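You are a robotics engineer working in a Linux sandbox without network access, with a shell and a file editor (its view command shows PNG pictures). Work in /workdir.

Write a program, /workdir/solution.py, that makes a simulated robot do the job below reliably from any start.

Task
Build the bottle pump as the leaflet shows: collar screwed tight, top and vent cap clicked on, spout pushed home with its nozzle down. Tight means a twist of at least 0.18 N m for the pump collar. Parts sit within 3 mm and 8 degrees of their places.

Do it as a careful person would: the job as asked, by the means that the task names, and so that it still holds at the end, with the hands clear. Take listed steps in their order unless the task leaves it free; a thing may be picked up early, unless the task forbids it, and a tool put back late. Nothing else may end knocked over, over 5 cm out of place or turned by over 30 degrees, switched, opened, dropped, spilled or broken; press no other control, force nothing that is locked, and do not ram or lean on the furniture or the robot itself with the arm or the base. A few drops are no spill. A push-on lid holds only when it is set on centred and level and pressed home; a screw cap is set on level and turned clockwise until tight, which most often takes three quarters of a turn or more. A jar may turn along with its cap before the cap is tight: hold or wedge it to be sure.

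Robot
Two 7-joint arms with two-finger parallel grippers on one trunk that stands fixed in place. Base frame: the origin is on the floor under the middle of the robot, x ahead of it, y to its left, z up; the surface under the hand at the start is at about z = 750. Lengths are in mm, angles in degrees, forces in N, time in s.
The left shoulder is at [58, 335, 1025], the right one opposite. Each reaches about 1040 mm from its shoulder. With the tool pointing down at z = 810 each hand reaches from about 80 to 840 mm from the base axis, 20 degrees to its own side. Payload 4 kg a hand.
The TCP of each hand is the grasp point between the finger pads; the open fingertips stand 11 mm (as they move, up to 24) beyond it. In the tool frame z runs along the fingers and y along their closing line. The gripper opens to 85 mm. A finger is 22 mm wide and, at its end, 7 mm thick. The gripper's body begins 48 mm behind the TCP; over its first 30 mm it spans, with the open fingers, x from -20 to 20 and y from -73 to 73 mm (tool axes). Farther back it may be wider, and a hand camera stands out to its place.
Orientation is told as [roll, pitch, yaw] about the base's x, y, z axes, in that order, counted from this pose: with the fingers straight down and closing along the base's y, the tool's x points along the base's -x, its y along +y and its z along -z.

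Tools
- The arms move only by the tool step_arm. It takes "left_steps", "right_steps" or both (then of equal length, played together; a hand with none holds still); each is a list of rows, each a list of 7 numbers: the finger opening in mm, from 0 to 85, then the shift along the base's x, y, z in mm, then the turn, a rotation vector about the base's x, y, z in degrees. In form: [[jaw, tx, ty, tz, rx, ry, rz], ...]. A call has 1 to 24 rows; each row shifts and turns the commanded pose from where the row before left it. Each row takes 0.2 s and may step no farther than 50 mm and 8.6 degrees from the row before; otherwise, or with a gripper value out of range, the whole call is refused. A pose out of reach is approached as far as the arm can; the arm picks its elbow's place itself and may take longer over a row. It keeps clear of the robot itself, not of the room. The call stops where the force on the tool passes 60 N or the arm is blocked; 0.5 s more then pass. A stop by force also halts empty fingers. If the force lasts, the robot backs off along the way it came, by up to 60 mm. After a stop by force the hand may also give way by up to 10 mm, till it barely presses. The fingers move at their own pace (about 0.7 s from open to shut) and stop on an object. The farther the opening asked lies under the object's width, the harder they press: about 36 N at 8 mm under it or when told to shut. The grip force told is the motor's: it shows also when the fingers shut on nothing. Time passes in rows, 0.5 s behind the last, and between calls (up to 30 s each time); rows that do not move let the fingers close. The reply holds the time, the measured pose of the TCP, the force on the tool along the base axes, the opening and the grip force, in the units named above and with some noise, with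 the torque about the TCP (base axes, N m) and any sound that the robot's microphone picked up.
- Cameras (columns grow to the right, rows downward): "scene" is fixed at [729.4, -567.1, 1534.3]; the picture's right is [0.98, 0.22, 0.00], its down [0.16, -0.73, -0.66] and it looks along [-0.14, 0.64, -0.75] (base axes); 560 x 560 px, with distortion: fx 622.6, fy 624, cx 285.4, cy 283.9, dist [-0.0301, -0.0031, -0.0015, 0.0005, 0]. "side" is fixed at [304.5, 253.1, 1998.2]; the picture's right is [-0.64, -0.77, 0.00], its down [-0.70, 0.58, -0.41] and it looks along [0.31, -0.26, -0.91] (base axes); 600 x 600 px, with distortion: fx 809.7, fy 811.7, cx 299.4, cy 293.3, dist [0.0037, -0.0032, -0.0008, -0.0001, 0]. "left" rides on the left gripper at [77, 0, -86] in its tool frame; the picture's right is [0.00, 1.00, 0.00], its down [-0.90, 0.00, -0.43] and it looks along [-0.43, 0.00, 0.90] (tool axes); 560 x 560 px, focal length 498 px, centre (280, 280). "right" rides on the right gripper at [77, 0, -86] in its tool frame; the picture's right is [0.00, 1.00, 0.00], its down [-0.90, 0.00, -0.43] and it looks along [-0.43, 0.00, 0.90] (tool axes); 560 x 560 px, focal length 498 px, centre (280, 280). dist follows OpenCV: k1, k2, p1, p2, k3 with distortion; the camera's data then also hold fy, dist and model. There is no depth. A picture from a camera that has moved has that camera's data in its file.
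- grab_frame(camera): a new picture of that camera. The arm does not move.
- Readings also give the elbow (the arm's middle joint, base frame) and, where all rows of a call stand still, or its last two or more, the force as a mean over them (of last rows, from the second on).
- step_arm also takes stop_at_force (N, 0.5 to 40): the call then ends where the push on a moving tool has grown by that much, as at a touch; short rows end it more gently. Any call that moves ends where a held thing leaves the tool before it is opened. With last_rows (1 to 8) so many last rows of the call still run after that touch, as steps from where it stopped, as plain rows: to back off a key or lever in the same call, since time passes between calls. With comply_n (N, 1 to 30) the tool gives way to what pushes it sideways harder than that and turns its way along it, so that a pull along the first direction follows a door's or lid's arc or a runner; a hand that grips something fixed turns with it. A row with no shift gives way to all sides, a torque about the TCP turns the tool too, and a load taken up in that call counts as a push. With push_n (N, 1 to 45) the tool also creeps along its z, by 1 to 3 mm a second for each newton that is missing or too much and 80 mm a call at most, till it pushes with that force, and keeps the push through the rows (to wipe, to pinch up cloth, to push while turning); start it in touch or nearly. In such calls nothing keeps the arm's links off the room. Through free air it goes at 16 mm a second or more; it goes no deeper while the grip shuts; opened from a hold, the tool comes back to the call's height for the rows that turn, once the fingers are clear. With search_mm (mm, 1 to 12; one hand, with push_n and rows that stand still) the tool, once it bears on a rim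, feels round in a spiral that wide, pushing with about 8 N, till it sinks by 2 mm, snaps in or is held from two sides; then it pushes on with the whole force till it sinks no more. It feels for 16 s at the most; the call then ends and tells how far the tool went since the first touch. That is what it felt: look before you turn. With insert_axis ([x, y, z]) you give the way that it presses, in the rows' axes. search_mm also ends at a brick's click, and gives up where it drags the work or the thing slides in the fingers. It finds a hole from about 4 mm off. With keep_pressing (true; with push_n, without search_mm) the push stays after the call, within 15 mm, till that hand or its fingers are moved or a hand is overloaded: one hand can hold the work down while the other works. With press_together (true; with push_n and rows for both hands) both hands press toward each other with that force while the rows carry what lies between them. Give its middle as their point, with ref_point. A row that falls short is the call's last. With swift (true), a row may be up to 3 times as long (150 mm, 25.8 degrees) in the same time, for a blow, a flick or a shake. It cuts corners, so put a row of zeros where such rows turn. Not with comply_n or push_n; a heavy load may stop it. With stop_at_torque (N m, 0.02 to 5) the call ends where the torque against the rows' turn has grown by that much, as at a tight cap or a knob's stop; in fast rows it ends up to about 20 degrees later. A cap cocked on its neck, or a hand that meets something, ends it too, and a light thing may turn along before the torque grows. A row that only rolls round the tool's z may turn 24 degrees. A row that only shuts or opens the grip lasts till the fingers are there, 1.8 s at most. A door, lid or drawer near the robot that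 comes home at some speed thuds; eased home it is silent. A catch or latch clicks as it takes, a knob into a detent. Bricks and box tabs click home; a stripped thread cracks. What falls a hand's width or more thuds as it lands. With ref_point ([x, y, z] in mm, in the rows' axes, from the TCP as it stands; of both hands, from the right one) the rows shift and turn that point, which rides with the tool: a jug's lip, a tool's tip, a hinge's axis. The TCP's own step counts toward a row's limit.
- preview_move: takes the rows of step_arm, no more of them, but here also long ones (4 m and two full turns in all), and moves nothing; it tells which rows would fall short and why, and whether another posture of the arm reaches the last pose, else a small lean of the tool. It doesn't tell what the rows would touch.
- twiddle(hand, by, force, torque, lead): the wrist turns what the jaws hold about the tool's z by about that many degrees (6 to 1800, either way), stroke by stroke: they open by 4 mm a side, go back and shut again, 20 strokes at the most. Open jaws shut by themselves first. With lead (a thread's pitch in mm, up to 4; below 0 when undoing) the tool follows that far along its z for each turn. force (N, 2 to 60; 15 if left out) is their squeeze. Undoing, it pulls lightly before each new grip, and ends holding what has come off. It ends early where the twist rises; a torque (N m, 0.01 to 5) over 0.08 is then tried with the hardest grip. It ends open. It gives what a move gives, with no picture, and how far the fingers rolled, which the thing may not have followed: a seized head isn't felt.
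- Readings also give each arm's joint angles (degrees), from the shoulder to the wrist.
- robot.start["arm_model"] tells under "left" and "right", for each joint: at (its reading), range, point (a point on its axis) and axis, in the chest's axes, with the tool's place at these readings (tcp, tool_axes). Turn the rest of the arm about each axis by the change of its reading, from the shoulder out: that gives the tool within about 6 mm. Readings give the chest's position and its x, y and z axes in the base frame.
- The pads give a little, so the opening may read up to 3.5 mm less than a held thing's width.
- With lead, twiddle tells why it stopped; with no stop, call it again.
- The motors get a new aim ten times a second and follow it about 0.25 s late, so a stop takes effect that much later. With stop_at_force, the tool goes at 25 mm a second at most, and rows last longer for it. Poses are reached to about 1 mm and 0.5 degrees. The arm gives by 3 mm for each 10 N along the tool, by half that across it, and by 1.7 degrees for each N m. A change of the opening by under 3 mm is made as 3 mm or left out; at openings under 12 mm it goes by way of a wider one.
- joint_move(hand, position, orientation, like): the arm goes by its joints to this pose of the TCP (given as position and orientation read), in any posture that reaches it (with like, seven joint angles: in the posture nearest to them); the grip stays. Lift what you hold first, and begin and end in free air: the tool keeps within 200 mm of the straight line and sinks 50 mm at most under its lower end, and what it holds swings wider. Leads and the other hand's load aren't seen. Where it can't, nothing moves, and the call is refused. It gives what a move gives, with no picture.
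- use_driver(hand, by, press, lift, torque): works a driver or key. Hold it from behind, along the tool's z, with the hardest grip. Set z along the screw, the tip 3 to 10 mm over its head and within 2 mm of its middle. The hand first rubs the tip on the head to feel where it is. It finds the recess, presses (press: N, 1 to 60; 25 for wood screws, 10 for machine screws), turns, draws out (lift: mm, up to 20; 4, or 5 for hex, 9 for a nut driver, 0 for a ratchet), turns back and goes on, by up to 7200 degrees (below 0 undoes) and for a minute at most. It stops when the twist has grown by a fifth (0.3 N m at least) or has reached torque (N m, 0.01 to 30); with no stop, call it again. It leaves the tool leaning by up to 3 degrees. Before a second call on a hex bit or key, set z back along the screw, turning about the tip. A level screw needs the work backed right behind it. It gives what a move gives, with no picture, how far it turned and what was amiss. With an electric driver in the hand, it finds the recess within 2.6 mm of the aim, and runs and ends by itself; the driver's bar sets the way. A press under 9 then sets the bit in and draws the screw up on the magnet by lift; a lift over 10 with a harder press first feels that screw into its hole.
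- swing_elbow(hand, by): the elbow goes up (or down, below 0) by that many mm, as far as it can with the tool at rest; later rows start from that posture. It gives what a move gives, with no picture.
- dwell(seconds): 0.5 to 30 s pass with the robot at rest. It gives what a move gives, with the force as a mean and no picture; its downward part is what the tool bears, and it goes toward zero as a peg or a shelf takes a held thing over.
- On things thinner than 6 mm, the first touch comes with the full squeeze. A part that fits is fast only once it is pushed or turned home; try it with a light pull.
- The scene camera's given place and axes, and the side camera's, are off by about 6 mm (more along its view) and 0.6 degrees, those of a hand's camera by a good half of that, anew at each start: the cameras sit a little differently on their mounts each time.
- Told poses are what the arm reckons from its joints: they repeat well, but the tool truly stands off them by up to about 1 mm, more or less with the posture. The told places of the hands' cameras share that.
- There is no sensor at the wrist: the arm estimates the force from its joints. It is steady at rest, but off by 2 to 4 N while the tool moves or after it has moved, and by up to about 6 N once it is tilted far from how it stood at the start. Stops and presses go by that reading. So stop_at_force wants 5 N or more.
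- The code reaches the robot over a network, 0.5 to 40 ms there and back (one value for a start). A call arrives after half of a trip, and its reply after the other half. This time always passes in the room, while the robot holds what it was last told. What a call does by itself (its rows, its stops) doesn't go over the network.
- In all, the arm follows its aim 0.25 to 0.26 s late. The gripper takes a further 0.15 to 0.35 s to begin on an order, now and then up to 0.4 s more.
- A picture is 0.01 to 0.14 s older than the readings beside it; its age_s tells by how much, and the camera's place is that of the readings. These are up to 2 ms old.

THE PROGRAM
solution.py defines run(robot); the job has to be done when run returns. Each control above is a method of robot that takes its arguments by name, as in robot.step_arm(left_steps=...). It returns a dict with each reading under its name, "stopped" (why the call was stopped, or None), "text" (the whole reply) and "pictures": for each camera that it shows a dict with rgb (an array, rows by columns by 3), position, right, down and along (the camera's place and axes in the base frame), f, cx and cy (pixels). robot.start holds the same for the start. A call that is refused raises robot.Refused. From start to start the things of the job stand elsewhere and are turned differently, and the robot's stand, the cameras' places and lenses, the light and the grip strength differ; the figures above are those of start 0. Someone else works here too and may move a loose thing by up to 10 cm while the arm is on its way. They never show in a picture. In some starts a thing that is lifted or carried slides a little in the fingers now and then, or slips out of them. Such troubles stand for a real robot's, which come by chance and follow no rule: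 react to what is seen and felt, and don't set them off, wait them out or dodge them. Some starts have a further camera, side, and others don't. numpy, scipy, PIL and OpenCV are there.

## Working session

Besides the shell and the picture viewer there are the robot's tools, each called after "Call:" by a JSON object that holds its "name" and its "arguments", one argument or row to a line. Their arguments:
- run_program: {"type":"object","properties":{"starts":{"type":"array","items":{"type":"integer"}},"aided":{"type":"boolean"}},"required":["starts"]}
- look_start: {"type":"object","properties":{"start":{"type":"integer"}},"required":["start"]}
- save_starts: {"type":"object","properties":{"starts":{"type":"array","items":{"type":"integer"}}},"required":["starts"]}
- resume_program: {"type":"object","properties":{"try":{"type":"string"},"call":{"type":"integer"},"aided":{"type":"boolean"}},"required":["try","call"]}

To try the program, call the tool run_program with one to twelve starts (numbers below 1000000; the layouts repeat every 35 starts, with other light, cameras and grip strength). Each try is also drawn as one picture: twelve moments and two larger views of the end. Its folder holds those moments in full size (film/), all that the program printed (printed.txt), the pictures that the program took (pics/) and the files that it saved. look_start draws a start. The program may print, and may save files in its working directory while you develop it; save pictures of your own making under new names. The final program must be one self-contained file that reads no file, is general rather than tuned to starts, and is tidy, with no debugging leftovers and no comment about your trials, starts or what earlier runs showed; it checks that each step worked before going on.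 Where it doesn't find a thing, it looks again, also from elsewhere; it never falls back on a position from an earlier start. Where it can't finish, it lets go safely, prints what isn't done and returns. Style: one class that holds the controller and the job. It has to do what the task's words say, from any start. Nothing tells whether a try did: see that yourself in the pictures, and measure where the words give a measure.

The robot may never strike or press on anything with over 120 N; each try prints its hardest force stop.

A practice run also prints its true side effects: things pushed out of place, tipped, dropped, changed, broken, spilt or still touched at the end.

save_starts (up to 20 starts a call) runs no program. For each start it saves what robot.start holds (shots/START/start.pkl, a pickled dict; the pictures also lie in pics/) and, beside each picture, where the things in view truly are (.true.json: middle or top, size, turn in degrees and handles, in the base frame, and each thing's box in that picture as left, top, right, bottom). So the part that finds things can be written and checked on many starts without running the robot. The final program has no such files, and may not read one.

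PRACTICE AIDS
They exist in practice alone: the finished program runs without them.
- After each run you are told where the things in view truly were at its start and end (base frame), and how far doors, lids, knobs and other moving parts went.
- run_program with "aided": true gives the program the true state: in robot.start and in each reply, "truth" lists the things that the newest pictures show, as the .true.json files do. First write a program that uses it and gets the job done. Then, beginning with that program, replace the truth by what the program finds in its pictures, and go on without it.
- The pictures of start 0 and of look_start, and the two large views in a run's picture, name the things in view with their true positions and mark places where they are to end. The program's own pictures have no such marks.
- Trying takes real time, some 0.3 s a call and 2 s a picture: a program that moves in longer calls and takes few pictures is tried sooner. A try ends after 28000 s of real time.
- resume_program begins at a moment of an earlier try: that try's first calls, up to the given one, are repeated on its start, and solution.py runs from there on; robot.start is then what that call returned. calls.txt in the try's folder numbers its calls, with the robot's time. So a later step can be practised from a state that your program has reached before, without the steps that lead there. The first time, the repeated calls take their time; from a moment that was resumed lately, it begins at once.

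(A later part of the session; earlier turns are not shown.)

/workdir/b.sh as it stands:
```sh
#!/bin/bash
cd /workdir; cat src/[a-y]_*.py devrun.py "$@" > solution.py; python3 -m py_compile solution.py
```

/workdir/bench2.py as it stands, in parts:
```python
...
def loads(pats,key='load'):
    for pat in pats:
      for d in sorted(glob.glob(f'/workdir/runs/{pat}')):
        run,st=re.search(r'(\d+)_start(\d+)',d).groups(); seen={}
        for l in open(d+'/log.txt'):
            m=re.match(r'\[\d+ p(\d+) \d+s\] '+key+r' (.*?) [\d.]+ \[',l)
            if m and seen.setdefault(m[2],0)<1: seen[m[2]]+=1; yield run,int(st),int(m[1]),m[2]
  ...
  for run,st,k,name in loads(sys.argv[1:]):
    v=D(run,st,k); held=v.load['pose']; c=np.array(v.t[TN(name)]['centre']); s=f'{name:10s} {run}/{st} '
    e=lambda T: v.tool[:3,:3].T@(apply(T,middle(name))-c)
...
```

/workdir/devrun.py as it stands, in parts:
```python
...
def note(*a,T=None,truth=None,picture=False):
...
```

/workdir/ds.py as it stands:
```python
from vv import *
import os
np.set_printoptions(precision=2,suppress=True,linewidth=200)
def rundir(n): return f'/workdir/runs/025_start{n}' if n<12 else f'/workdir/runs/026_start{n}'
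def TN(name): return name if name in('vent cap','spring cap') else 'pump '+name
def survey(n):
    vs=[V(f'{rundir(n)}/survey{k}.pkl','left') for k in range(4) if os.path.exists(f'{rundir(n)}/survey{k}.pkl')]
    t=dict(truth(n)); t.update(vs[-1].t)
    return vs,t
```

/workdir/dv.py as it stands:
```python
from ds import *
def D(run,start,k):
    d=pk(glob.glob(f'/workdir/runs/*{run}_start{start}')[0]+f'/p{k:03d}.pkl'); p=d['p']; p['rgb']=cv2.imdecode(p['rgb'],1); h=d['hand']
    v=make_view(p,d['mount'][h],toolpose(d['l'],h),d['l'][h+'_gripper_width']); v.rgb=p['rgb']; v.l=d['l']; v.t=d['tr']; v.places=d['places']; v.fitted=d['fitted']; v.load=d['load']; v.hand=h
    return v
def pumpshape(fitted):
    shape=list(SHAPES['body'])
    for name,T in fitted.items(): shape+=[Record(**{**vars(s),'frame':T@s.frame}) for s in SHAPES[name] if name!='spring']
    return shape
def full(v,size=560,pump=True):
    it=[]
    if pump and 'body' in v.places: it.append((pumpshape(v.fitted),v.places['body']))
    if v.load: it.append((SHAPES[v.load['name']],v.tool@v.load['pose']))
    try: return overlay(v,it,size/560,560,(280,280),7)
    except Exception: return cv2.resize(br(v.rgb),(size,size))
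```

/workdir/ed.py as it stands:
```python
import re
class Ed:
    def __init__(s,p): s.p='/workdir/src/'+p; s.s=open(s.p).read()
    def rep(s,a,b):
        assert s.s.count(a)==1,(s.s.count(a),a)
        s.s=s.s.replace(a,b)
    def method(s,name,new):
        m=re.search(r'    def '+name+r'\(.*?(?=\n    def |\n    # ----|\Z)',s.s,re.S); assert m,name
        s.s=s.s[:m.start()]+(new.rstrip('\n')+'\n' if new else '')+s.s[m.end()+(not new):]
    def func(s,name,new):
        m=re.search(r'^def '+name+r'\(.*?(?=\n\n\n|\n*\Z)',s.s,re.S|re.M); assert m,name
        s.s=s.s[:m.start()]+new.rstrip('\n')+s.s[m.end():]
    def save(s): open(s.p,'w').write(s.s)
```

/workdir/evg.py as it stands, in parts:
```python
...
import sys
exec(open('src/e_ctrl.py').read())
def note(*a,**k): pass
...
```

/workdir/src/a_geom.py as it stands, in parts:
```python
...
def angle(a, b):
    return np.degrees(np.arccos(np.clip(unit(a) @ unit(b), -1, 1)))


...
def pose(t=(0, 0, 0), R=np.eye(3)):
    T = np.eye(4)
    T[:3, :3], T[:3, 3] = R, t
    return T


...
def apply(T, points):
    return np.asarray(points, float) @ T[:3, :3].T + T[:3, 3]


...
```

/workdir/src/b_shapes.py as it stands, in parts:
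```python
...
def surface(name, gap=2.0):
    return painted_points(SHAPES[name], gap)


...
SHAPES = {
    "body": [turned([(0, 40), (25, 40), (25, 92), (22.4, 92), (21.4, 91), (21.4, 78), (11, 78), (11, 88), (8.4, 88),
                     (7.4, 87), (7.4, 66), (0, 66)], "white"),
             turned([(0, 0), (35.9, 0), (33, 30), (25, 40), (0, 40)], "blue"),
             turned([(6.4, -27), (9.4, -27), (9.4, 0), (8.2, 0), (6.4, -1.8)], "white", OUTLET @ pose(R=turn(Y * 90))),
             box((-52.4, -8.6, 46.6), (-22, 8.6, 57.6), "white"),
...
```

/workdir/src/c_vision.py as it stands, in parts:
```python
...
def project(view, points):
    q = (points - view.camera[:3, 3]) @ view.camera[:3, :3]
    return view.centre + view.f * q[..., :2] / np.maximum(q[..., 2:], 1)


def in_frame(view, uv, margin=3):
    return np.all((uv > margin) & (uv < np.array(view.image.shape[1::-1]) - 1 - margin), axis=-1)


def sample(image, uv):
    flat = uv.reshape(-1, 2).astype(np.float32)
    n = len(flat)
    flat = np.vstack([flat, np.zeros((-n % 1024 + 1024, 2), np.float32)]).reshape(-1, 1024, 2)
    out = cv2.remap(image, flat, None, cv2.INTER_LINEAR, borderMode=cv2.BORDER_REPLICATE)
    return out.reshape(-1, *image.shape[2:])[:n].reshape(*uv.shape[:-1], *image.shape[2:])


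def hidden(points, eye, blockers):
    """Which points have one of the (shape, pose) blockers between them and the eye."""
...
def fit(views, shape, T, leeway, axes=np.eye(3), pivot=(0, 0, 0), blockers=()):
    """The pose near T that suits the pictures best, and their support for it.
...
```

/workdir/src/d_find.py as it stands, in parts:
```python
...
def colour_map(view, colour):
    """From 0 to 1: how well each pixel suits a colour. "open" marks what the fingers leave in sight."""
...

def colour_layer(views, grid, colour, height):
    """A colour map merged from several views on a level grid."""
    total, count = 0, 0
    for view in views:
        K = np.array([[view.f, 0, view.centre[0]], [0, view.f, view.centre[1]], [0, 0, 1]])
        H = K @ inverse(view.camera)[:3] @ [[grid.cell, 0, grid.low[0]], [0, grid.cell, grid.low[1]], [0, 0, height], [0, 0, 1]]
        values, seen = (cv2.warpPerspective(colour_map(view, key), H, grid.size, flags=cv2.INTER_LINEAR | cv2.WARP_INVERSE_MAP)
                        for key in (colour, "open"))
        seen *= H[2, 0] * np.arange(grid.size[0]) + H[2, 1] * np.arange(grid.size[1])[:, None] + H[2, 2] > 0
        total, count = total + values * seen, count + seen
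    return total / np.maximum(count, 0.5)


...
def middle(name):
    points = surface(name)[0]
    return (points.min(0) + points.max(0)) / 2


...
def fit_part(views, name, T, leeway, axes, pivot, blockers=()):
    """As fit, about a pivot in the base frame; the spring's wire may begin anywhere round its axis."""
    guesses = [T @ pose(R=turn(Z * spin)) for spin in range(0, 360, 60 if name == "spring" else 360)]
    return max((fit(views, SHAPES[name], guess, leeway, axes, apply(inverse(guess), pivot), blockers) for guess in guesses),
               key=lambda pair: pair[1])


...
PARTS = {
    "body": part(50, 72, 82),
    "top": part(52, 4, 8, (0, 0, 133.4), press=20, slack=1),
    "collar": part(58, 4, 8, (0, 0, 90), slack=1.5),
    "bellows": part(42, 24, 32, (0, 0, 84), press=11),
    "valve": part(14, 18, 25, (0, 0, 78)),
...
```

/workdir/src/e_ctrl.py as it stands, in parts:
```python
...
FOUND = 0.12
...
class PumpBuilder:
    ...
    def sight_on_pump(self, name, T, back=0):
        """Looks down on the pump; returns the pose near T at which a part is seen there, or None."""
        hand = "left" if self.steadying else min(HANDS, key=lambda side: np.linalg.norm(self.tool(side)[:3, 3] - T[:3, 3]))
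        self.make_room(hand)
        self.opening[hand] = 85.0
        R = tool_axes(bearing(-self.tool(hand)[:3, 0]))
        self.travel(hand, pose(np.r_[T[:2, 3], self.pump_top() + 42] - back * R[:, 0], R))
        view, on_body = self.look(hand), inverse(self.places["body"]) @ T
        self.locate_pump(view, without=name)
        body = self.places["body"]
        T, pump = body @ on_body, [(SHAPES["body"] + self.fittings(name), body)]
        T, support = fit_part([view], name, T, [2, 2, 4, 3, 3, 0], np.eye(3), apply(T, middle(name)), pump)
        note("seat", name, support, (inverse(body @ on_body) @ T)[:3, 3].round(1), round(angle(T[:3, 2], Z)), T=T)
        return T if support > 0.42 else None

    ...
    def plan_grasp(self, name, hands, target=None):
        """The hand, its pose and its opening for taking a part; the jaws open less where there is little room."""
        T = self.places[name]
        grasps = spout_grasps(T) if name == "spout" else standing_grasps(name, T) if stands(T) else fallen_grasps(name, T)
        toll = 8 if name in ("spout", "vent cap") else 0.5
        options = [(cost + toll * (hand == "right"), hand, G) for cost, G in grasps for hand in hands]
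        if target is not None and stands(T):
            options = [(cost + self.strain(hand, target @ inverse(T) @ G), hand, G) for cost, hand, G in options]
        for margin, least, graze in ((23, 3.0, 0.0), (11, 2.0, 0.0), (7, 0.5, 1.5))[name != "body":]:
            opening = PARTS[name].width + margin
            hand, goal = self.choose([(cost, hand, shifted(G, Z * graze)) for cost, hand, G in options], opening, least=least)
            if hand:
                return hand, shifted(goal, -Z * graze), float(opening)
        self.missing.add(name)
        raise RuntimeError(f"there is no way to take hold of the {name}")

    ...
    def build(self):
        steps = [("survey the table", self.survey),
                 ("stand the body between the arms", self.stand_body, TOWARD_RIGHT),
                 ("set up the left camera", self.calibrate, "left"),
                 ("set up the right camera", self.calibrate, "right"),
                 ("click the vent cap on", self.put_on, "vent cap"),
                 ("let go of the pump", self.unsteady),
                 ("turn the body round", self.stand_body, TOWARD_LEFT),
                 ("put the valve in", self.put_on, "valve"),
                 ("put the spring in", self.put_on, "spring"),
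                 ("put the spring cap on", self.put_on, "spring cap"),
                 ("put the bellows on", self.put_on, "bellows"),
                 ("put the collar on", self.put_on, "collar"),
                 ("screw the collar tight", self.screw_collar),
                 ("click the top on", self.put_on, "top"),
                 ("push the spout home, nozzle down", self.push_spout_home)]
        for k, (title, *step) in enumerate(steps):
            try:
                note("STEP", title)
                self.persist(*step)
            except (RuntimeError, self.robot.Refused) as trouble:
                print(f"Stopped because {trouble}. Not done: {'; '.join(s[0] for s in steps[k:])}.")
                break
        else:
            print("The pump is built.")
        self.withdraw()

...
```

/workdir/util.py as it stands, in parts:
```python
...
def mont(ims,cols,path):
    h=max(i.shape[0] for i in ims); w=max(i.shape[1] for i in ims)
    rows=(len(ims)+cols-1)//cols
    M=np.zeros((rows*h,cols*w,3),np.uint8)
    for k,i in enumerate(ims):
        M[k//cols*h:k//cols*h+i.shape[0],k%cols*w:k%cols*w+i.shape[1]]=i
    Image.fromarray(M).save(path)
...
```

```bash
cd /workdir && cat > t.py <<'EOF'
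from dv import *
import re
order=['vent cap','valve','spring','spring cap','bellows','collar','top']
def colour_share(view,name,T,blockers):
    points=apply(T,surface(name,3.0)[0]); uv=project(view,points)
    keep=in_frame(view,uv)&~hidden(points,view.camera[:3,3],[(SHAPES[name],T),*view.blockers,*blockers])
    return sample(colour_map(view,SHAPES[name][0].colour),uv[keep]).mean()
ims=[]
for run,st in (('030',1),('030',2),('031',2)):
    d=glob.glob(f'runs/*{run}_start{st}')[0]
    for l in open(d+'/log.txt'):
        m=re.match(r'\[\d+ p(\d+) \d+s\] seat (.*?) [\d.]+ \[',l)
        if not m: continue
        v=D(run,st,int(m[1])); name=m[2]; fitted=dict(v.fitted); body=v.places['body']
        body,sb=fit([v],pumpshape({k:T for k,T in fitted.items() if k!=name}),body,[4,4,0,0,0,4],blockers=[(SHAPES[name],body@fitted[name])])
        out=f'{run}/{st} '
        if run=='030': ims.append(cv2.resize(br(v.rgb),(280,280)))
        for n in [name]+order[order.index(name)+1:][:1]:
            T=body@pose(PARTS[n].seat); pump=[(pumpshape({k:T for k,T in fitted.items() if k!=n}),body)]
            U,s=fit_part([v],n,T,[.5,.5,2,2,2,0],np.eye(3),T[:3,3],pump)
            out+=f' | {n:10s} {s:.2f} c{colour_share(v,n,U,pump):.2f} {(U[:3,3]-T[:3,3]).round(1)} t{angle(U[:3,2],Z):.0f}'
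        print(out)
mont(ims,7,'v/a.png')
EOF
./py t.py
```

```text
030/1  | vent cap   0.90 c0.51 [0.9 0.3 0.3] t2 | valve      0.66 c0.00 [ 0.  -0.2 -3.4] t7
030/1  | valve      0.73 c0.80 [ 0.3 -0.6 -0.6] t1 | spring     0.38 c0.24 [-0.6 -1.4 -4.2] t7
030/1  | spring     0.69 c0.85 [-0.6  0.5  0.8] t3 | spring cap 0.41 c0.19 [-0.5 -0.7 -5.8] t6
030/1  | spring cap 0.84 c0.67 [ 0.2 -0.5  0.2] t1 | bellows    0.32 c0.15 [-0.1 -0.2 -2.6] t7
030/1  | bellows    0.67 c0.48 [-0.  -0.4  0.6] t0 | collar     0.26 c0.06 [-0.9  0.3  1.6] t4
030/1  | collar     0.74 c0.62 [-0.2 -0.1 -0.4] t0 | top        0.17 c0.13 [ 0.7  0.2 -6.7] t7
030/1  | top        0.80 c0.87 [-0.2 -0.1 -1. ] t0
030/2  | vent cap   0.82 c0.49 [0.3 0.5 0.2] t2 | valve      0.81 c0.00 [ 0.1 -0.1  0.3] t8
030/2  | valve      0.66 c0.72 [ 0.2 -0.6 -0.4] t2 | spring     0.35 c0.22 [-0.4 -1.2 -4. ] t8
030/2  | spring     0.62 c0.67 [-0.4  0.9  1.4] t1 | spring cap 0.53 c0.11 [-0.1 -0.4 -8. ] t2
030/2  | spring cap 0.81 c0.57 [-0.3 -0.2  0.2] t0 | bellows    0.32 c0.15 [-0.8 -0.6 -1. ] t8
030/2  | bellows    0.56 c0.53 [ 0.3 -0.   0.6] t0 | collar     0.24 c0.06 [-0.2  1.   1.8] t4
030/2  | collar     0.67 c0.59 [-0.3 -0.1 -0.3] t0 | top        0.16 c0.16 [ 0.9  0.2 -7.2] t7
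030/2  | top        0.75 c0.81 [-0.  -0.3 -1. ] t0
031/2  | vent cap   0.81 c0.50 [0.1 0.6 0.5] t2 | valve      0.80 c0.00 [0. 0. 1.] t9
031/2  | valve      0.67 c0.73 [ 0.4 -0.5 -0.2] t1 | spring     0.35 c0.21 [-0.7 -1.5 -0.1] t7
031/2  | spring     0.66 c0.69 [-0.6  0.9  4.2] t1 | spring cap 0.50 c0.14 [-0.5 -0.3 -5.1] t2
031/2  | spring cap 0.81 c0.59 [-0.2 -0.4  0. ] t1 | bellows    0.31 c0.18 [-0.5 -0.6 -0.6] t7
031/2  | bellows    0.57 c0.53 [-0.3 -0.5  0.7] t1 | collar     0.24 c0.13 [ 0.8  0.4 -3.4] t3
031/2  | collar     0.70 c0.61 [-0.3  0.1 -0.5] t0 | top        0.17 c0.16 [ 0.9  0.2 -7.7] t6
031/2  | top        0.76 c0.81 [-0.6 -0.7 -1. ] t0
```

View /workdir/v/a.png

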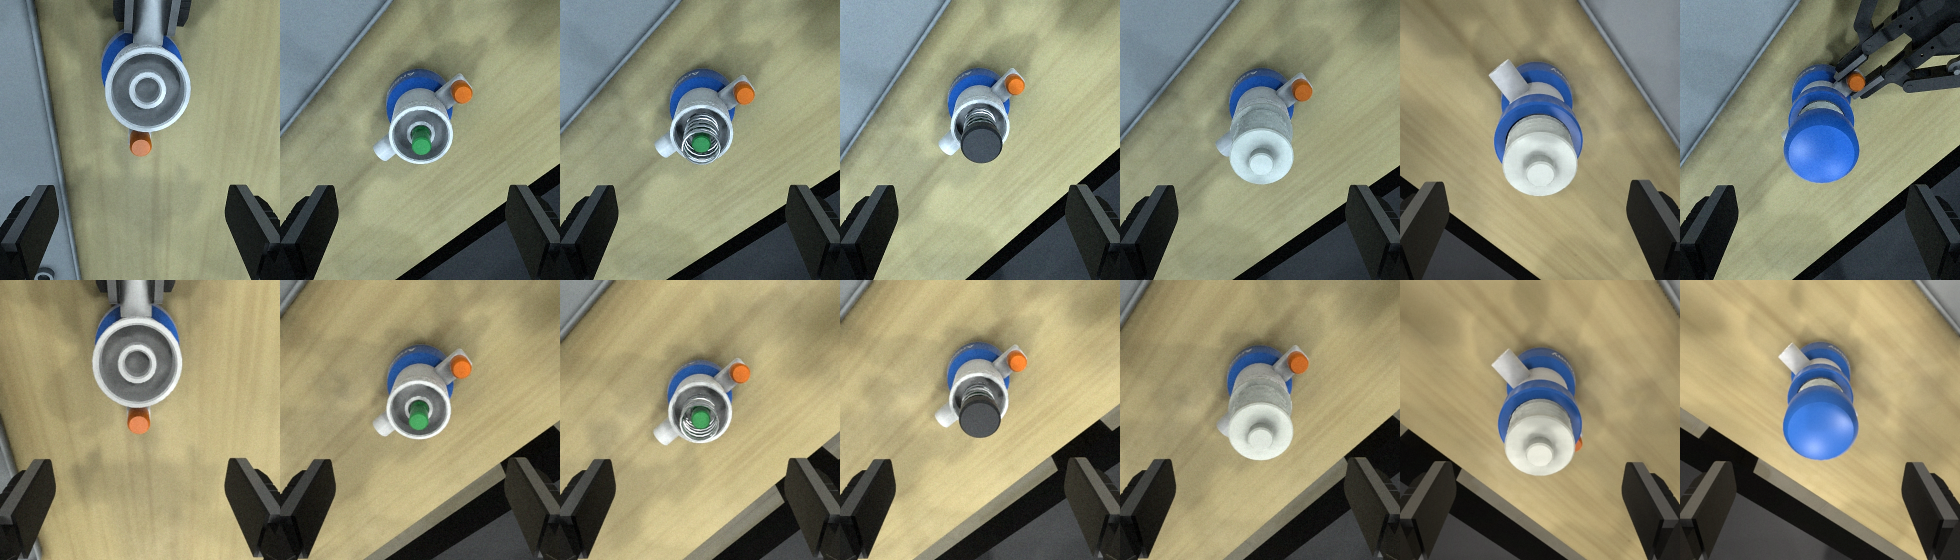

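```bash
cd /workdir && cat > e.py <<'EOF'
from ed import *
d=Ed('d_find.py')
d.rep('''def colour_layer(''','''def colour_share(view, name, T, blockers):
    """How well the picture has the part's colour where it would show at pose T."""
    points = apply(T, surface(name, 3.0)[0])
    uv = project(view, points)
    keep = in_frame(view, uv) & ~hidden(points, view.camera[:3, 3], [(SHAPES[name], T), *view.blockers, *blockers])
    return sample(colour_map(view, SHAPES[name][0].colour), uv[keep]).sum() / max(keep.sum(), 1)


def colour_layer(''')
d.save()
e=Ed('e_ctrl.py')
e.rep('''[2, 2, 4, 3, 3, 0], np.eye(3), apply(T, middle(name)), pump)
        note("seat", name, support,''','''[0.6, 0.6, 2.5, 2, 2, 0], np.eye(3), T[:3, 3], pump)
        merit = np.sqrt(colour_share(view, name, T, pump)) * support ** 2
        note("seat", name, support, merit,''')
e.rep("return T if support > 0.42 else None","return T if merit > FOUND else None")
e.save()
EOF
python3 e.py && ./b.sh
```

```text
(no output)
```

Call:
{"name": "run_program", "arguments": {
  "starts": [3,4,5],
  "aided": true
}}

```text
start 3: the program ran to its end; ended at 814 s after 703 calls; force stops 0; side effects: none; picture: runs/032_start3/film.png
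truly, at the start (base frame, mm): pump body middle [551.0, 54.0, 801.0], turned -166.0 degrees; pump valve middle [454.0, 202.0, 766.0], turned -110.0 degrees; pump spring middle [644.0, 43.0, 775.0], turned 157.0 degrees; spring cap middle [731.0, 90.0, 758.0], turned -44.0 degrees; pump bellows middle [658.0, -40.0, 784.0], turned -90.0 degrees; pump spout middle [689.0, 169.0, 768.0], turned 172.0 degrees; vent cap middle [459.0, -25.0, 759.0], turned -69.0 degrees; pump collar middle [634.0, -124.0, 764.0], turned 87.0 degrees; pump top middle [507.0, -105.0, 767.0], turned -87.0 degrees; pump kit tray middle [588.0, 60.0, 773.0], turned -90.0 degrees
truly, at the end (base frame, mm): pump body middle [369.0, -1.0, 796.0], turned 84.0 degrees; pump valve middle [454.0, 202.0, 766.0], turned -110.0 degrees; pump spring middle [607.0, 54.0, 784.0], turned 153.0 degrees; spring cap middle [731.0, 90.0, 758.0], turned -44.0 degrees; pump bellows middle [617.0, -30.0, 791.0], turned -93.0 degrees; pump spout middle [659.0, 175.0, 771.0], turned 166.0 degrees; vent cap middle [365.0, -44.0, 817.0], turned 62.0 degrees; pump collar middle [584.0, -111.0, 775.0], turned 84.0 degrees; pump top middle [461.0, -84.0, 796.0], turned -91.0 degrees; pump kit tray middle [551.0, 75.0, 790.0], turned -94.0 degrees
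[107 p19 146s] TROUBLE the fingers missed the vent cap
[209 p30 257s] TROUBLE there is no place to set the vent cap down
[277 p44 333s] TROUBLE there is no way to take hold of the vent cap
[401 p65 481s] TROUBLE the valve is nowhere to be seen
[461 p79 547s] TROUBLE the valve is nowhere to be seen
[521 p93 613s] TROUBLE the valve is nowhere to be seen
[581 p107 677s] TROUBLE the valve is nowhere to be seen
[641 p121 743s] TROUBLE the valve is nowhere to be seen
[701 p135 808s] TROUBLE the valve is nowhere to be seen
Stopped because the valve is nowhere to be seen. Not done: put the valve in; put the spring in; put the spring cap on; put the bellows on; put the collar on; screw the collar tight; click the top on; push the spout home, nozzle down.
calls 703 pics 135 real 519 cpu 154

start 4: the program ran to its end; ended at 777 s after 610 calls; force stops 0; side effects: none; picture: runs/032_start4/film.png
truly, at the start (base frame, mm): pump body middle [632.0, 34.0, 801.0], turned -5.0 degrees; pump valve middle [643.0, 333.0, 766.0], turned 9.0 degrees; pump spring middle [690.0, 177.0, 775.0], turned -112.0 degrees; spring cap middle [764.0, 103.0, 763.0], turned -115.0 degrees; pump bellows middle [775.0, -19.0, 784.0], turned 49.0 degrees; pump spout middle [789.0, 275.0, 770.0], turned -98.0 degrees; vent cap middle [646.0, 268.0, 764.0], turned 21.0 degrees; pump collar middle [751.0, -112.0, 764.0], turned 34.0 degrees; pump top middle [636.0, -101.0, 767.0], turned -55.0 degrees
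truly, at the end (base frame, mm): pump body middle [430.0, -2.0, 796.0], turned 81.0 degrees; pump valve middle [430.0, 0.0, 844.0], turned -39.0 degrees; pump spring middle [430.0, 0.0, 848.0], turned -146.0 degrees; spring cap middle [430.0, -1.0, 870.0], turned -144.0 degrees; pump bellows middle [430.0, 0.0, 863.0], turned 28.0 degrees; pump spout middle [443.0, 79.0, 794.0], turned 81.0 degrees; vent cap middle [424.0, -44.0, 817.0], turned 53.0 degrees; pump collar middle [431.0, 0.0, 840.0], turned 43.0 degrees; pump top middle [430.0, 0.0, 896.0], turned -33.0 degrees
[99 p17 129s] TROUBLE the vent cap has left the fingers
The pump is built.
calls 610 pics 63 real 683 cpu 82

start 5: the program ran to its end; ended at 731 s after 571 calls; force stops 0; side effects: none; picture: runs/032_start5/film.png
truly, at the start (base frame, mm): pump body middle [642.0, 77.0, 801.0], turned -24.0 degrees; pump valve middle [630.0, 243.0, 771.0], turned 80.0 degrees; pump spring middle [847.0, 188.0, 770.0], turned 74.0 degrees; spring cap middle [681.0, 229.0, 763.0], turned -60.0 degrees; pump bellows middle [757.0, 109.0, 784.0], turned 171.0 degrees; pump spout middle [758.0, 270.0, 781.0], turned -90.0 degrees; vent cap middle [581.0, 182.0, 764.0], turned -137.0 degrees; pump collar middle [719.0, -66.0, 764.0], turned 155.0 degrees; pump top middle [609.0, -119.0, 767.0], turned -32.0 degrees
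truly, at the end (base frame, mm): pump body middle [432.0, -1.0, 796.0], turned 84.0 degrees; pump valve middle [432.0, 0.0, 844.0], turned 53.0 degrees; pump spring middle [432.0, 0.0, 848.0], turned 44.0 degrees; spring cap middle [431.0, 0.0, 870.0], turned -89.0 degrees; pump bellows middle [432.0, 0.0, 863.0], turned 146.0 degrees; pump spout middle [440.0, 80.0, 794.0], turned 85.0 degrees; vent cap middle [428.0, -43.0, 817.0], turned -51.0 degrees; pump collar middle [432.0, 1.0, 840.0], turned 169.0 degrees; pump top middle [432.0, 0.0, 896.0], turned 43.0 degrees
The pump is built.
calls 571 pics 60 real 676 cpu 85
```

```bash
cd /workdir && ./lg 032 3 | head -150
```

```text
[0 p0 0s] STEP survey the table
[23 p5 19s] survey body 0.24 err [1.2 2.6 9.2] tilt 0/0
[23 p5 19s] survey top 0.44 err [-0.7 3.4 9.4] tilt 2/0
[23 p5 19s] survey collar 0.39 err [0.1 2.8 6.8] tilt 2/0
[23 p5 19s] survey bellows 0.27 err [0.6 3.1 10. ] tilt 1/0
[23 p5 19s] survey valve 0.36 err [1.3 2.2 8.4] tilt 1/0
[23 p5 19s] survey vent cap 0.38 err [0.8 2.8 9.9] tilt 3/0
[23 p5 19s] survey spout 0.38 err [-0. 2.5 8.4] tilt 91/97
[23 p5 19s] survey spring cap 0.37 err [0.6 2.8 8.8] tilt 2/0
[23 p5 19s] survey spring 0.18 err [1. 3.5 6.7] tilt 2/0
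[23 p5 19s] leaflet [6. -1.]
[23 p5 19s] STEP stand the body between the arms
[24 p5 19s] choose left cost 0.4 gap 10.5 yaw 105 tilt 0
[28 p6 38s] inspect body 0.28 err [1.3 -0.5 8. ] tilt 0/0
[30 p6 40s] MOVED pump body [-19. 60. 0.] to [532. 114. 801.] tilt 0 yaw -166.00 -157.00
[31 p6 41s] MOVED pump body [-2. 7. 0.] to [530. 121. 801.] tilt 0 yaw -157.00 -156.00
[32 p7 41s] inspect body 0.22 err [0.6 0.5 8. ] tilt 0/0
[32 p7 41s] flat body 0.46 0.29 beyond -61 err [-1.3 8.5 0. ] tilt 0/0
[32 p7 41s] both body err [-1.3 8.5 0. ] tilt 0/0
[33 p7 41s] choose left cost 0.3 gap 10.5 yaw 120 tilt 0
[37 p8 46s] inspect body 0.31 err [0.8 0.6 7.9] tilt 0/0
[41 p9 48s] inspect body 0.25 err [0.9 0.9 8.3] tilt 0/0
[41 p9 48s] flat body 0.69 0.34 beyond -61 err [0.4 3.2 0. ] tilt 0/0
[41 p9 48s] both body err [0.4 3.2 0. ] tilt 0/0
[42 p9 48s] choose left cost 0.3 gap 10.5 yaw 120 tilt 0
[47 p9 57s] grip body 49.70 33.00 short -0.0
[49 p9 58s] choose left cost 0.3 gap 74.5 yaw -179 tilt 0
[52 p9 64s] laid body -0.30
[54 p9 66s] STEP set up the left camera
[70 p13 82s] mount body 0.70 [1. -2.3 8. ] [-0.03 0.12 -0.26] err [-0.4 1. 0.2] tilt 0/0
[70 p13 82s] STEP set up the right camera
[88 p17 108s] mount body 0.74 [-2.4 -1. 0.1] [0.07 -0.12 0.01] err [-0.6 -0.5 0.2] tilt 0/0
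[88 p17 108s] STEP click the vent cap on
[91 p17 120s] choose left cost 5.2 gap 5.5 yaw -180 tilt 17
[95 p18 124s] inspect vent cap 0.58 err [0.1 1.7 0.5] tilt 1/0
[99 p19 127s] inspect vent cap 0.65 err [0.3 1.5 2. ] tilt 1/0
[99 p19 127s] flat vent cap 0.77 0.77 beyond 8 err [0.1 1.5 0.2] tilt 0/0
[99 p19 127s] both vent cap err [0.1 1.5 0.2] tilt 0/0
[100 p19 127s] choose left cost 4.9 gap 2.8 yaw 90 tilt 0
[105 p19 144s] grip vent cap 19.20 41.80 short -0.5
[107 p19 146s] TROUBLE the fingers missed the vent cap
[115 p21 152s] search vent cap 0.50 err [-0.9 1.1 1.5] tilt 1/0
[116 p21 152s] choose left cost 4.7 gap 4.6 yaw -180 tilt 17
[120 p22 162s] inspect vent cap 0.62 err [0. 1.9 1.1] tilt 1/0
[124 p23 165s] inspect vent cap 0.53 err [-0.6 2.1 0.4] tilt 4/0
[124 p23 165s] flat vent cap 0.81 0.79 beyond 8 err [-0.1 1.9 0.2] tilt 0/0
[124 p23 165s] both vent cap err [-0.1 1.9 0.2] tilt 0/0
[125 p23 165s] choose left cost 4.9 gap 2.8 yaw 90 tilt 0
[129 p23 181s] grip vent cap 18.90 41.70 short -0.4
[130 p23 182s] MOVED pump spring [0. 0. 5.] to [642. 43. 780.] tilt 4 yaw 157.00 157.00
[130 p23 182s] MOVED pump collar [-2. 0. 5.] to [630. -124. 769.] tilt 4 yaw 87.00 87.00
[130 p23 182s] MOVED pump top [-2. 0. 15.] to [503. -104. 782.] tilt 4 yaw -87.00 -87.00
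[130 p23 182s] MOVED pump kit tray [-1. 0. 9.] to [586. 60. 782.] tilt 4 yaw -90.00 -90.00
[131 p23 182s] choose left cost 0.3 gap 8.0 yaw 88 tilt 0
[133 p23 186s] MOVED pump spring [-35. 11. 4.] to [607. 54. 784.] tilt 8 yaw 157.00 153.00
[133 p23 186s] MOVED pump bellows [-39. 10. 3.] to [617. -30. 791.] tilt 8 yaw -90.00 -93.00
[133 p23 186s] MOVED pump spout [-28. 7. 1.] to [659. 175. 771.] tilt 98 yaw 171.00 166.00
[133 p23 186s] MOVED pump collar [-46. 13. 6.] to [584. -111. 775.] tilt 8 yaw 87.00 84.00
[133 p23 186s] MOVED pump top [-42. 20. 14.] to [461. -84. 796.] tilt 8 yaw -87.00 -91.00
[133 p23 186s] MOVED pump kit tray [-35. 15. 8.] to [551. 75. 790.] tilt 8 yaw -90.00 -94.00
[135 p24 187s] load vent cap 0.51 [2.2 0.2 0.2] err [1.1 -1.4 2.7] tilt 3/23
[135 p24 187s] pump body 0.74 err [-0.3 1.2 0.2] tilt 0/0
[139 p24 196s] steady 19.70 [-45.9, 88.8, -57.0, 135.6, 45.5, -8.5, 65.8]
[141 p25 197s] load vent cap 0.53 [0.7 -0.2 -3.1] err [1.1 -3.3 5.7] tilt 11/23
[141 p25 197s] pump body 0.73 err [-0.2 1.2 0.2] tilt 0/0
[146 p25 202s] MOVED pump body [-4. 1. 0.] to [348. 0. 796.] tilt 0 yaw -95.00 -93.00
[148 p25 204s] down vent cap gap 8.6 [1.2 -2. 3.5] ([807.0, 831.0], -73.0)
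[153 p26 207s] load vent cap 0.48 [3.1 1. -3.9] err [0.2 -6.8 10.9] tilt 14/17
[153 p26 207s] pump body 0.71 err [0.3 0.9 0.2] tilt 0/0
[160 p26 214s] down vent cap gap 13.7 [-2. 1.5 5. ] ([806.0, 831.0], -72.0)
[165 p27 218s] load vent cap 0.53 [0. 1.4 0.3] err [-0.4 -5.9 10.9] tilt 15/19
[165 p27 218s] pump body 0.60 err [0.3 2.1 -0.8] tilt 0/1
[172 p27 225s] down vent cap gap 13.1 [0.6 0.7 4. ] ([806.0, 831.0], -72.0)
[177 p28 228s] load vent cap 0.55 [-0.6 0.2 1.5] err [-0.9 -5. 9.5] tilt 13/19
[177 p28 228s] pump body 0.59 err [0.2 2.5 -0.8] tilt 0/2
[184 p28 235s] down vent cap gap 12.3 [0.2 1.2 4.3] ([805.0, 832.0], -73.0)
[189 p29 239s] load vent cap 0.57 [1.2 0.3 0.5] err [-0.5 -4.8 8.9] tilt 14/27
[189 p29 239s] pump body 0.60 err [0.2 2.7 -0.8] tilt 0/2
[196 p29 246s] down vent cap gap 12.0 [-1.3 -2.4 3.3] ([805.0, 833.0], -73.0)
[201 p30 249s] load vent cap 0.57 [-0.3 0.4 1.2] err [-0.8 -4.3 8.4] tilt 14/28
[201 p30 249s] pump body 0.59 err [-0.5 2.4 -0.8] tilt 0/2
[208 p30 256s] down vent cap gap 10.6 [-0.2 0.8 2.6] ([805.0, 832.0], -74.0)
[209 p30 257s] TROUBLE there is no place to set the vent cap down
[210 p30 259s] laid vent cap 68.70
[219 p30 271s] choose left cost 8.1 gap 2.6 yaw 90 tilt 40
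[223 p31 281s] inspect vent cap 0.11 err [20.4 -21. -47.7] tilt 72/19
[231 p33 286s] search vent cap 0.15 err [-1.3 11.6 -53. ] tilt 80/19
[232 p33 286s] choose left cost 15.2 gap 5.0 yaw 87 tilt 0
[236 p34 290s] inspect vent cap 0.30 err [14.6 19.6 -47.1] tilt 88/19
[240 p35 294s] inspect vent cap 0.23 err [12.1 60.6 -54.4] tilt 86/19
[240 p35 294s] both vent cap err [12.1 66.3 -61.8] tilt 86/19
[241 p35 294s] choose left cost 21.0 gap 3.5 yaw 174 tilt 40
[245 p36 301s] inspect vent cap 0.00 err [32. 82.2 -66.2] tilt 178/19
[253 p38 309s] search vent cap 0.06 err [-2.8 0.7 -68.5] tilt 93/19
[265 p41 321s] search vent cap 0.00 err [508.2 199.1 -64.1] tilt 90/19
[277 p44 333s] search vent cap 0.14 err [-10.7 9.9 -67.4] tilt 83/19
[277 p44 333s] TROUBLE there is no way to take hold of the vent cap
[281 p45 353s] pump body 0.70 err [-0.4 1. 0.2] tilt 0/0
[281 p45 353s] seat vent cap 0.61 0.32 [-1.1 -0.2 4.8] 7 err [-0.7 0.7 1.9] tilt 7/19
[282 p45 353s] choose left cost 0.1 gap 5.5 yaw 105 tilt 7
[287 p45 360s] grip vent cap 15.90 30.00 short 0.5
[289 p45 360s] choose left cost 0.3 gap 5.2 yaw 85 tilt 0
[293 p46 363s] load vent cap 0.77 [0.7 0.4 2.1] err [0.2 1.8 0.1] tilt 5/3
[293 p46 363s] pump body 0.74 err [-0.6 1.1 0.2] tilt 0/0
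[297 p46 373s] steady 19.70 [-45.6, 89.6, -58.9, 134.0, 46.1, -4.6, 64.8]
[299 p47 373s] load vent cap 0.78 [-0.1 -0.1 -0.1] err [0.2 1.6 0.3] tilt 5/3
[299 p47 373s] pump body 0.73 err [0.2 1. 0.2] tilt 0/0
[306 p47 381s] down vent cap gap -0.1 snap [-0.1 0.5 1.2] ([808.0, 826.0], -114.0)
[312 p48 385s] pump body 0.74 err [0.1 0.9 0.2] tilt 0/0
[312 p48 385s] seat vent cap 0.85 0.47 [-0.4 -0.9 0.1] 2 err [-0.4 2. 0.3] tilt 2/0
[312 p48 385s] STEP let go of the pump
[316 p48 393s] STEP turn the body round
[317 p48 393s] choose left cost 1.5 gap 11.5 yaw 45 tilt 0
[321 p49 396s] inspect body 0.22 err [-0.5 1.1 0. ] tilt 0/0
[325 p50 399s] inspect body 0.25 err [-0.2 0.8 0.1] tilt 0/0
[325 p50 399s] flat body 0.67 0.65 beyond 120 err [-0.2 0.9 0.2] tilt 0/0
[325 p50 399s] both body err [-0.2 0.9 0.2] tilt 0/0
[326 p50 399s] choose left cost 1.4 gap 11.5 yaw 45 tilt 0
[331 p50 407s] grip body 50.00 37.00 short -0.2
[333 p50 408s] choose left cost 0.8 gap 74.9 yaw -138 tilt 0
[336 p50 415s] laid body -0.40
[338 p50 417s] STEP put the valve in
[339 p50 417s] choose left cost 0.0 gap 5.5 yaw 165 tilt 0
[343 p51 421s] inspect valve 0.00 err [-26.2 -28.9 5.5] tilt 2/1
[351 p53 428s] search valve 0.00 err [168.2 11.2 6.5] tilt 1/1
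[363 p56 439s] search valve 0.00 err [179.1 6.2 2.6] tilt 6/1
[375 p59 452s] search valve 0.02 err [-266. 65.9 6.8] tilt 87/1
[389 p62 468s] search valve 0.01 err [432.8 39.3 -12. ] tilt 41/1
[401 p65 481s] search valve 0.00 err [-260.2 -139.3 -5.9] tilt 87/1
[401 p65 481s] TROUBLE the valve is nowhere to be seen
[411 p67 493s] search valve 0.00 err [169.6 10.6 5.5] tilt 4/1
[423 p70 504s] search valve 0.00 err [228. -3.6 13.6] tilt 2/1
[435 p73 517s] search valve 0.01 err [-258.4 -112.8 8.7] tilt 3/1
[449 p76 535s] search valve 0.01 err [431.4 36.6 -8.2] tilt 40/1
[461 p79 547s] search valve 0.00 err [-261.9 -486.9 -7. ] tilt 87/1
[461 p79 547s] TROUBLE the valve is nowhere to be seen
[471 p81 559s] search valve 0.00 err [180.1 6.2 -6.5] tilt 111/1
[483 p84 571s] search valve 0.00 err [108.9 -318.4 -6.4] tilt 76/1
[495 p87 583s] search valve 0.02 err [-262. 121. -7.4] tilt 86/1
[509 p90 600s] search valve 0.01 err [432. 38.1 -10.8] tilt 43/1
[521 p93 613s] search valve 0.00 err [-258.1 -143. 8.4] tilt 3/1
[521 p93 613s] TROUBLE the valve is nowhere to be seen
[531 p95 624s] search valve 0.00 err [179.1 7.2 -2.9] tilt 72/1
[543 p98 636s] search valve 0.00 err [67.6 152.5 -2.4] tilt 4/1
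[555 p101 648s] search valve 0.02 err [-260. -20.8 6.1] tilt 5/1
[569 p104 664s] search valve 0.00 err [414.6 29.5 -11.3] tilt 98/1
[581 p107 677s] search valve 0.00 err [-264. -199.6 -4.9] tilt 86/1
[581 p107 677s] TROUBLE the valve is nowhere to be seen
[591 p109 689s] search valve 0.00 err [178.8 6.5 -0.7] tilt 100/1
[603 p112 702s] search valve 0.00 err [115.2 -321.5 -4.8] tilt 100/1
```

View /workdir/runs/032_start3/film.png

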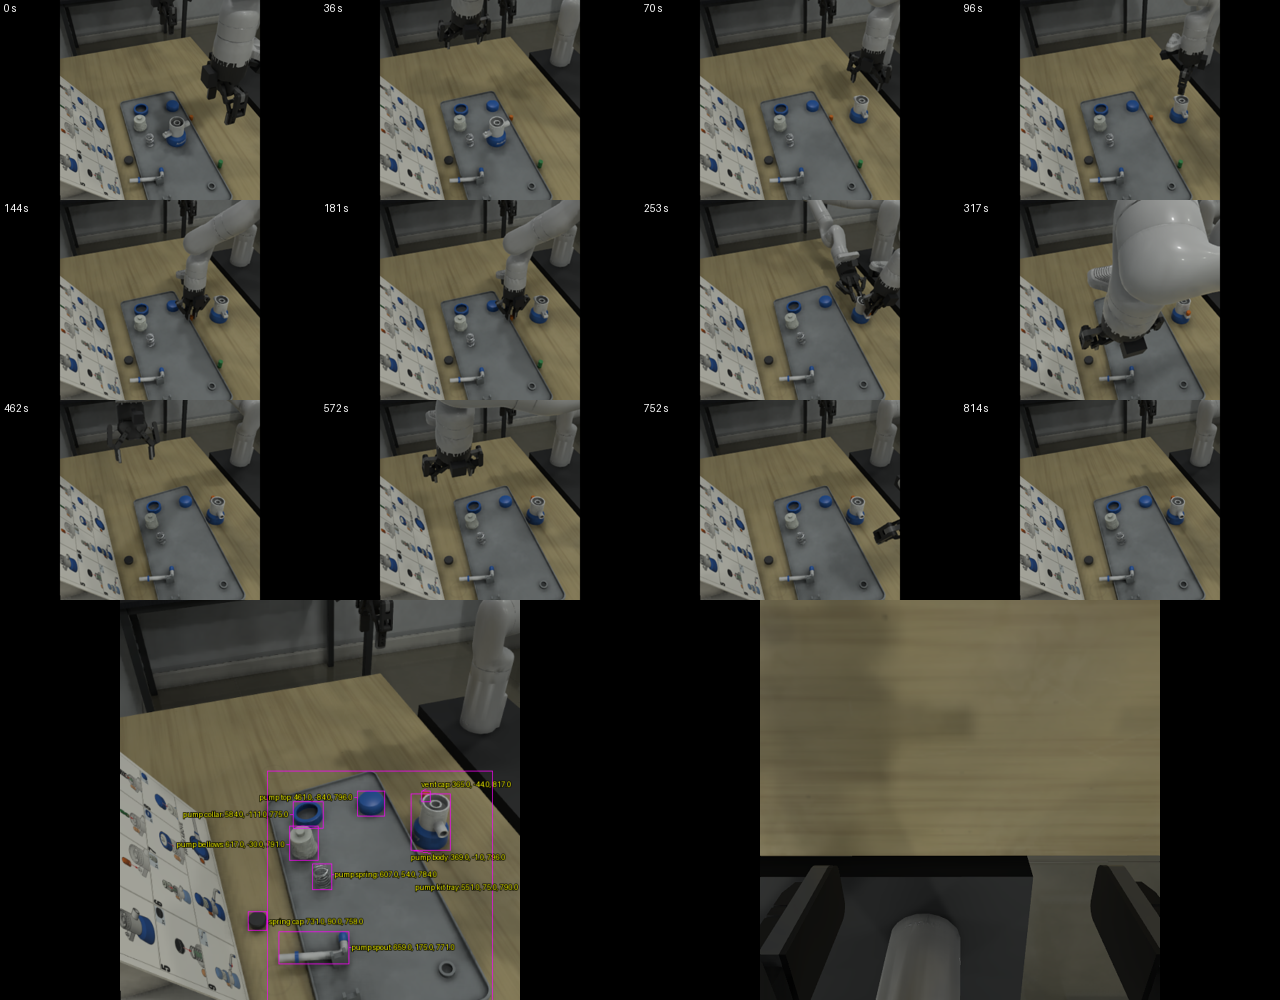

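```bash
cd /workdir && ./lg 032 4 'click the vent' | grep -v -e ' pump body' -e 'stroke' -e ' flat ' -e choose -e ' bear ' | cut -c1-120; ./lg 032 4 'push the spout' | grep bear | cut -d' ' -f4- | tr '\n' ';'
```

```text
[78 p15 99s] STEP click the vent cap on
[85 p16 112s] inspect vent cap 0.66 err [-1. -0.8 0.7] tilt 1/0
[89 p17 114s] inspect vent cap 0.61 err [-1.1 -0.4 0.4] tilt 1/0
[89 p17 114s] both vent cap err [-1. -0.9 0.9] tilt 2/0
[95 p17 124s] grip vent cap 16.00 22.40 short -0.8
[99 p17 129s] stop stopped in row 19 (left hand): the held thing left the tool; the commanded pose is now the measured o
[99 p17 129s] TROUBLE the vent cap has left the fingers
[107 p19 134s] search vent cap 0.51 err [-1.2 -0.6 1.1] tilt 0/0
[112 p20 139s] inspect vent cap 0.66 err [-0.8 -0.1 1.1] tilt 1/0
[116 p21 142s] inspect vent cap 0.63 err [-1.2 0.2 -0.1] tilt 1/0
[116 p21 142s] both vent cap err [-1. 0.2 0.2] tilt 0/0
[121 p21 148s] grip vent cap 16.00 22.40 short 0.0
[127 p22 152s] load vent cap 0.69 [0. 0.2 -0.1] err [0.1 -0.1 0.2] tilt 1/0
[131 p22 162s] steady 19.50 [-28.3, 68.7, -35.6, 111.2, -56.3, 41.8, 157.8]
[133 p23 163s] load vent cap 0.70 [0. -0. -0.2] err [0.1 -0.1 0.4] tilt 1/0
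[136 p23 167s] down vent cap gap -0.7 snap [-1.5 0.4 -2.2] ([808.0, 826.0], -113.0)
[142 p24 171s] seat vent cap 0.85 0.44 [-1. -0.5 0.1] 2 err [-0.5 -0.3 0.3] tilt 2/0
[142 p24 171s] STEP let go of the pump
[146 p24 179s] STEP turn the body round
[151 p25 182s] inspect body 0.23 err [-0.9 -0.4 0.2] tilt 0/0
[155 p26 185s] inspect body 0.24 err [-0.7 -0.6 0.6] tilt 0/0
[155 p26 185s] both body err [-0.6 -0.4 0.2] tilt 0/0
[161 p26 193s] grip body 49.50 25.40 short -0.7
[166 p26 201s] laid body 0.00
[168 p26 203s] STEP put the valve in
[173 p27 207s] inspect valve 0.25 err [1.4 -0.9 2.1] tilt 7/0
[177 p28 209s] inspect valve 0.45 err [-1.2 -0.6 -0.7] tilt 1/0
[177 p28 209s] both valve err [-0.8 -0.3 0.2] tilt 0/0
[182 p28 214s] grip valve 13.70 22.50 short -0.4
[189 p29 223s] load valve 0.76 [0.3 0.7 0.2] err [-0.2 0.3 -0.3] tilt 1/0
[193 p29 229s] down valve gap -0.6 [-1. -0.2 -0.3] ([828.0, 860.0], -33.0)
[199 p30 233s] seat valve 0.69 0.41 [0.8 -0.5 0.7] 1 err [-0.3 -0.5 0.9] tilt 1/0
[199 p30 233s] STEP put the spring in
[204 p31 237s] inspect spring 0.26 err [-0.1 -0. 1.1] tilt 3/0
[208 p32 240s] inspect spring 0.26 err [-3.6 0.8 -2.4] tilt 2/0
[208 p32 240s] both spring err [-2. -0.2 0. ] tilt 0/0
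[217 p32 250s] grip spring 28.50 25.10 short 0.8
[224 p33 258s] load spring 0.66 [-0.6 0.9 1.3] err [-2. 0.3 -1.4] tilt 0/0
[231 p33 268s] down spring gap 6.8 [0.4 -0.6 -1.6] ([835.0, 879.0], -140.0)
[236 p34 271s] load spring 0.59 [-2.5 -0.4 -1. ] err [-1.7 1. -1.2] tilt 4/7
[243 p34 281s] down spring gap -1.3 [0.6 -0.7 -1.8] ([828.0, 869.0], -142.0)
[249 p35 285s] seat spring 0.61 0.32 [-0.1 -0.8 0.5] 1 err [-0.9 -0. 0.7] tilt 1/0
[249 p35 285s] STEP put the spring cap on
[254 p36 292s] inspect spring cap 0.62 err [-0.2 -1.2 1.2] tilt 1/0
[258 p37 295s] inspect spring cap 0.49 err [-0.3 -0.9 1.1] tilt 1/0
[258 p37 295s] both spring cap err [-0.6 -0.7 0. ] tilt 0/0
[263 p37 300s] grip spring cap 30.00 25.40 short 0.0
[270 p38 309s] load spring cap 0.81 [1. 0.8 -0.9] err [-0.9 -0.5 1.4] tilt 1/1
[277 p38 316s] down spring cap gap 1.1 [0. -1.2 0.8] ([862.0, 878.0], -140.0)
[283 p39 320s] seat spring cap 0.81 0.49 [0.6 -0.8 0.3] 0 err [0.2 0.1 0.5] tilt 0/0
[283 p39 320s] STEP put the bellows on
[288 p40 325s] inspect bellows 0.33 err [-1.3 -0.7 1.5] tilt 0/0
[292 p41 328s] inspect bellows 0.25 err [-0.9 -0.8 1.3] tilt 0/0
[292 p41 328s] both bellows err [-1.2 -0.5 -0.1] tilt 0/0
[301 p41 337s] grip bellows 41.30 24.60 short 0.3
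[308 p42 346s] load bellows 0.50 [0.9 0.5 -2.3] err [-0.5 -1.4 2.9] tilt 3/1
[315 p42 356s] down bellows gap 2.4 [-0.7 -0.5 -0.9] ([834.0, 892.0], 32.0)
[321 p43 360s] seat bellows 0.58 0.24 [0.2 -0.4 1.1] 1 err [0.3 -0.9 1.1] tilt 1/0
[321 p43 360s] STEP put the collar on
[328 p44 370s] inspect collar 0.42 err [-0.3 1. 0.3] tilt 1/0
[332 p45 372s] inspect collar 0.28 err [-0.6 0.5 0.3] tilt 1/0
[332 p45 372s] both collar err [-0.6 0.6 0. ] tilt 0/0
[337 p45 377s] grip collar 58.10 25.20 short 0.6
[344 p46 386s] load collar 0.58 [0.2 -0.6 -0.6] err [-1.2 0.6 0.7] tilt 0/0
[348 p46 394s] down collar gap 27.7 [-0.5 0.4 0.3] ([866.0, 887.0], 60.0)
[353 p47 397s] load collar 0.58 [-0.3 0.1 0.1] err [-0.7 0.4 0.5] tilt 2/2
[360 p47 408s] down collar gap -0.3 [-0.2 0.4 1.7] ([840.0, 858.0], 60.0)
[366 p48 412s] seat collar 0.75 0.46 [0. -0.2 -0.3] 0 err [-1. 0.4 -0.1] tilt 0/0
[366 p48 412s] STEP screw the collar tight
[376 p49 431s] steady 17.90 [-42.4, 84.9, -56.9, 122.8, -63.4, 10.4, 169.1]
[479 p51 612s] seat collar 0.73 0.43 [0.7 -0.2 -0.1] 0 err [-1.3 -0.2 0.1] tilt 0/0
[479 p51 612s] STEP click the top on
[490 p52 627s] inspect top 0.61 err [-0.3 0.8 -0. ] tilt 0/0
[494 p53 629s] inspect top 0.48 err [-1. 0.7 -1.5] tilt 1/0
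[494 p53 629s] both top err [-0.3 0.8 -0. ] tilt 0/0
[499 p53 634s] grip top 51.90 24.60 short 0.1
[506 p54 642s] load top 0.68 [-0.9 -0.5 1.7] err [-1. 0.1 -1.7] tilt 0/0
[513 p54 651s] down top gap -3.2 snap [-0.2 0. -0.1] ([884.0, 909.0], -32.0)
[519 p55 655s] seat top 0.67 0.41 [-1. 0. -1.1] 1 err [-1.2 -0.5 -1.6] tilt 1/0
[519 p55 655s] STEP push the spout home, nozzle down
[526 p56 665s] inspect spout 0.53 err [-0.1 -0.6 -0.5] tilt 91/90
[530 p57 667s] inspect spout 0.47 err [-0.5 -0.4 -0.1] tilt 89/90
[530 p57 667s] both spout err [-0.6 -0.7 0.2] tilt 89/90
[535 p57 673s] grip spout 12.10 23.30 short -0.0
[543 p58 687s] load spout 0.61 [-1.7 -0.2 -0.2] err [0.1 -0.9 0.5] tilt 81/81
[547 p58 697s] steady 17.90 [-47.1, 95.5, -66.3, 126.5, -49.5, -4.9, 157.8]
[549 p59 698s] load spout 0.63 [-0. -0. -0.1] err [0.1 -0.9 0.6] tilt 81/81
[553 p60 703s] load spout 0.62 [-0.3 -0.2 -0.6] err [-0.5 -1.3 0.4] tilt 81/81
[556 p60 707s] plug [-19. -0. -0.5] [-0.5 2.1 -1.7]
[560 p61 710s] spout spout 0.68 [-17.7 0.1 -0. ] roll 74.6 err [-1.1 -1.4 -0.1] tilt 75/73
[569 p62 724s] spout spout 0.71 [-16.6 0.4 1.2] roll -0.4 err [-0.7 -1.4 -0.5] tilt 5/4
[604 p63 767s] spout spout 0.69 [-25.8 -0.5 0.6] roll -0.1 err [-0.4 -1.6 1.2] tilt 1/2
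bear -15 -15.00 -4.00;bear -15 -12.80 -8.00;bear -15 -11.55 -12.00;bear -15 -9.64 -16.00;bear -15 -7.93 -20.00;bear -15 -5.96 -23.57;bear -15 -3.36 -25.59;bear -15 -1.08 -26.24;bear -15 -0.88 -26.76;bear 5 19.12 4.00;bear 5 17.53 8.00;bear 5 14.93 12.00;bear 5 11.97 16.00;bear 5 9.01 20.00;bear 5 4.82 22.89;bear 5 2.88 24.62;bear 5 1.76 25.68;bear 5 0.46 25.95;bear -12 -16.54 -4.00;bear -12 -14.29 -8.00;bear -12 -11.61 -12.00;bear -12 -8.99 -16.00;bear -12 -6.67 -20.00;bear -12 -4.13 -22.48;bear -12 -1.91 -23.62;bear -12 -0.67 -24.02;bear 0 11.33 4.00;bear 0 10.41 8.00;bear 0 7.55 12.00;bear 0 4.60 14.76;
```

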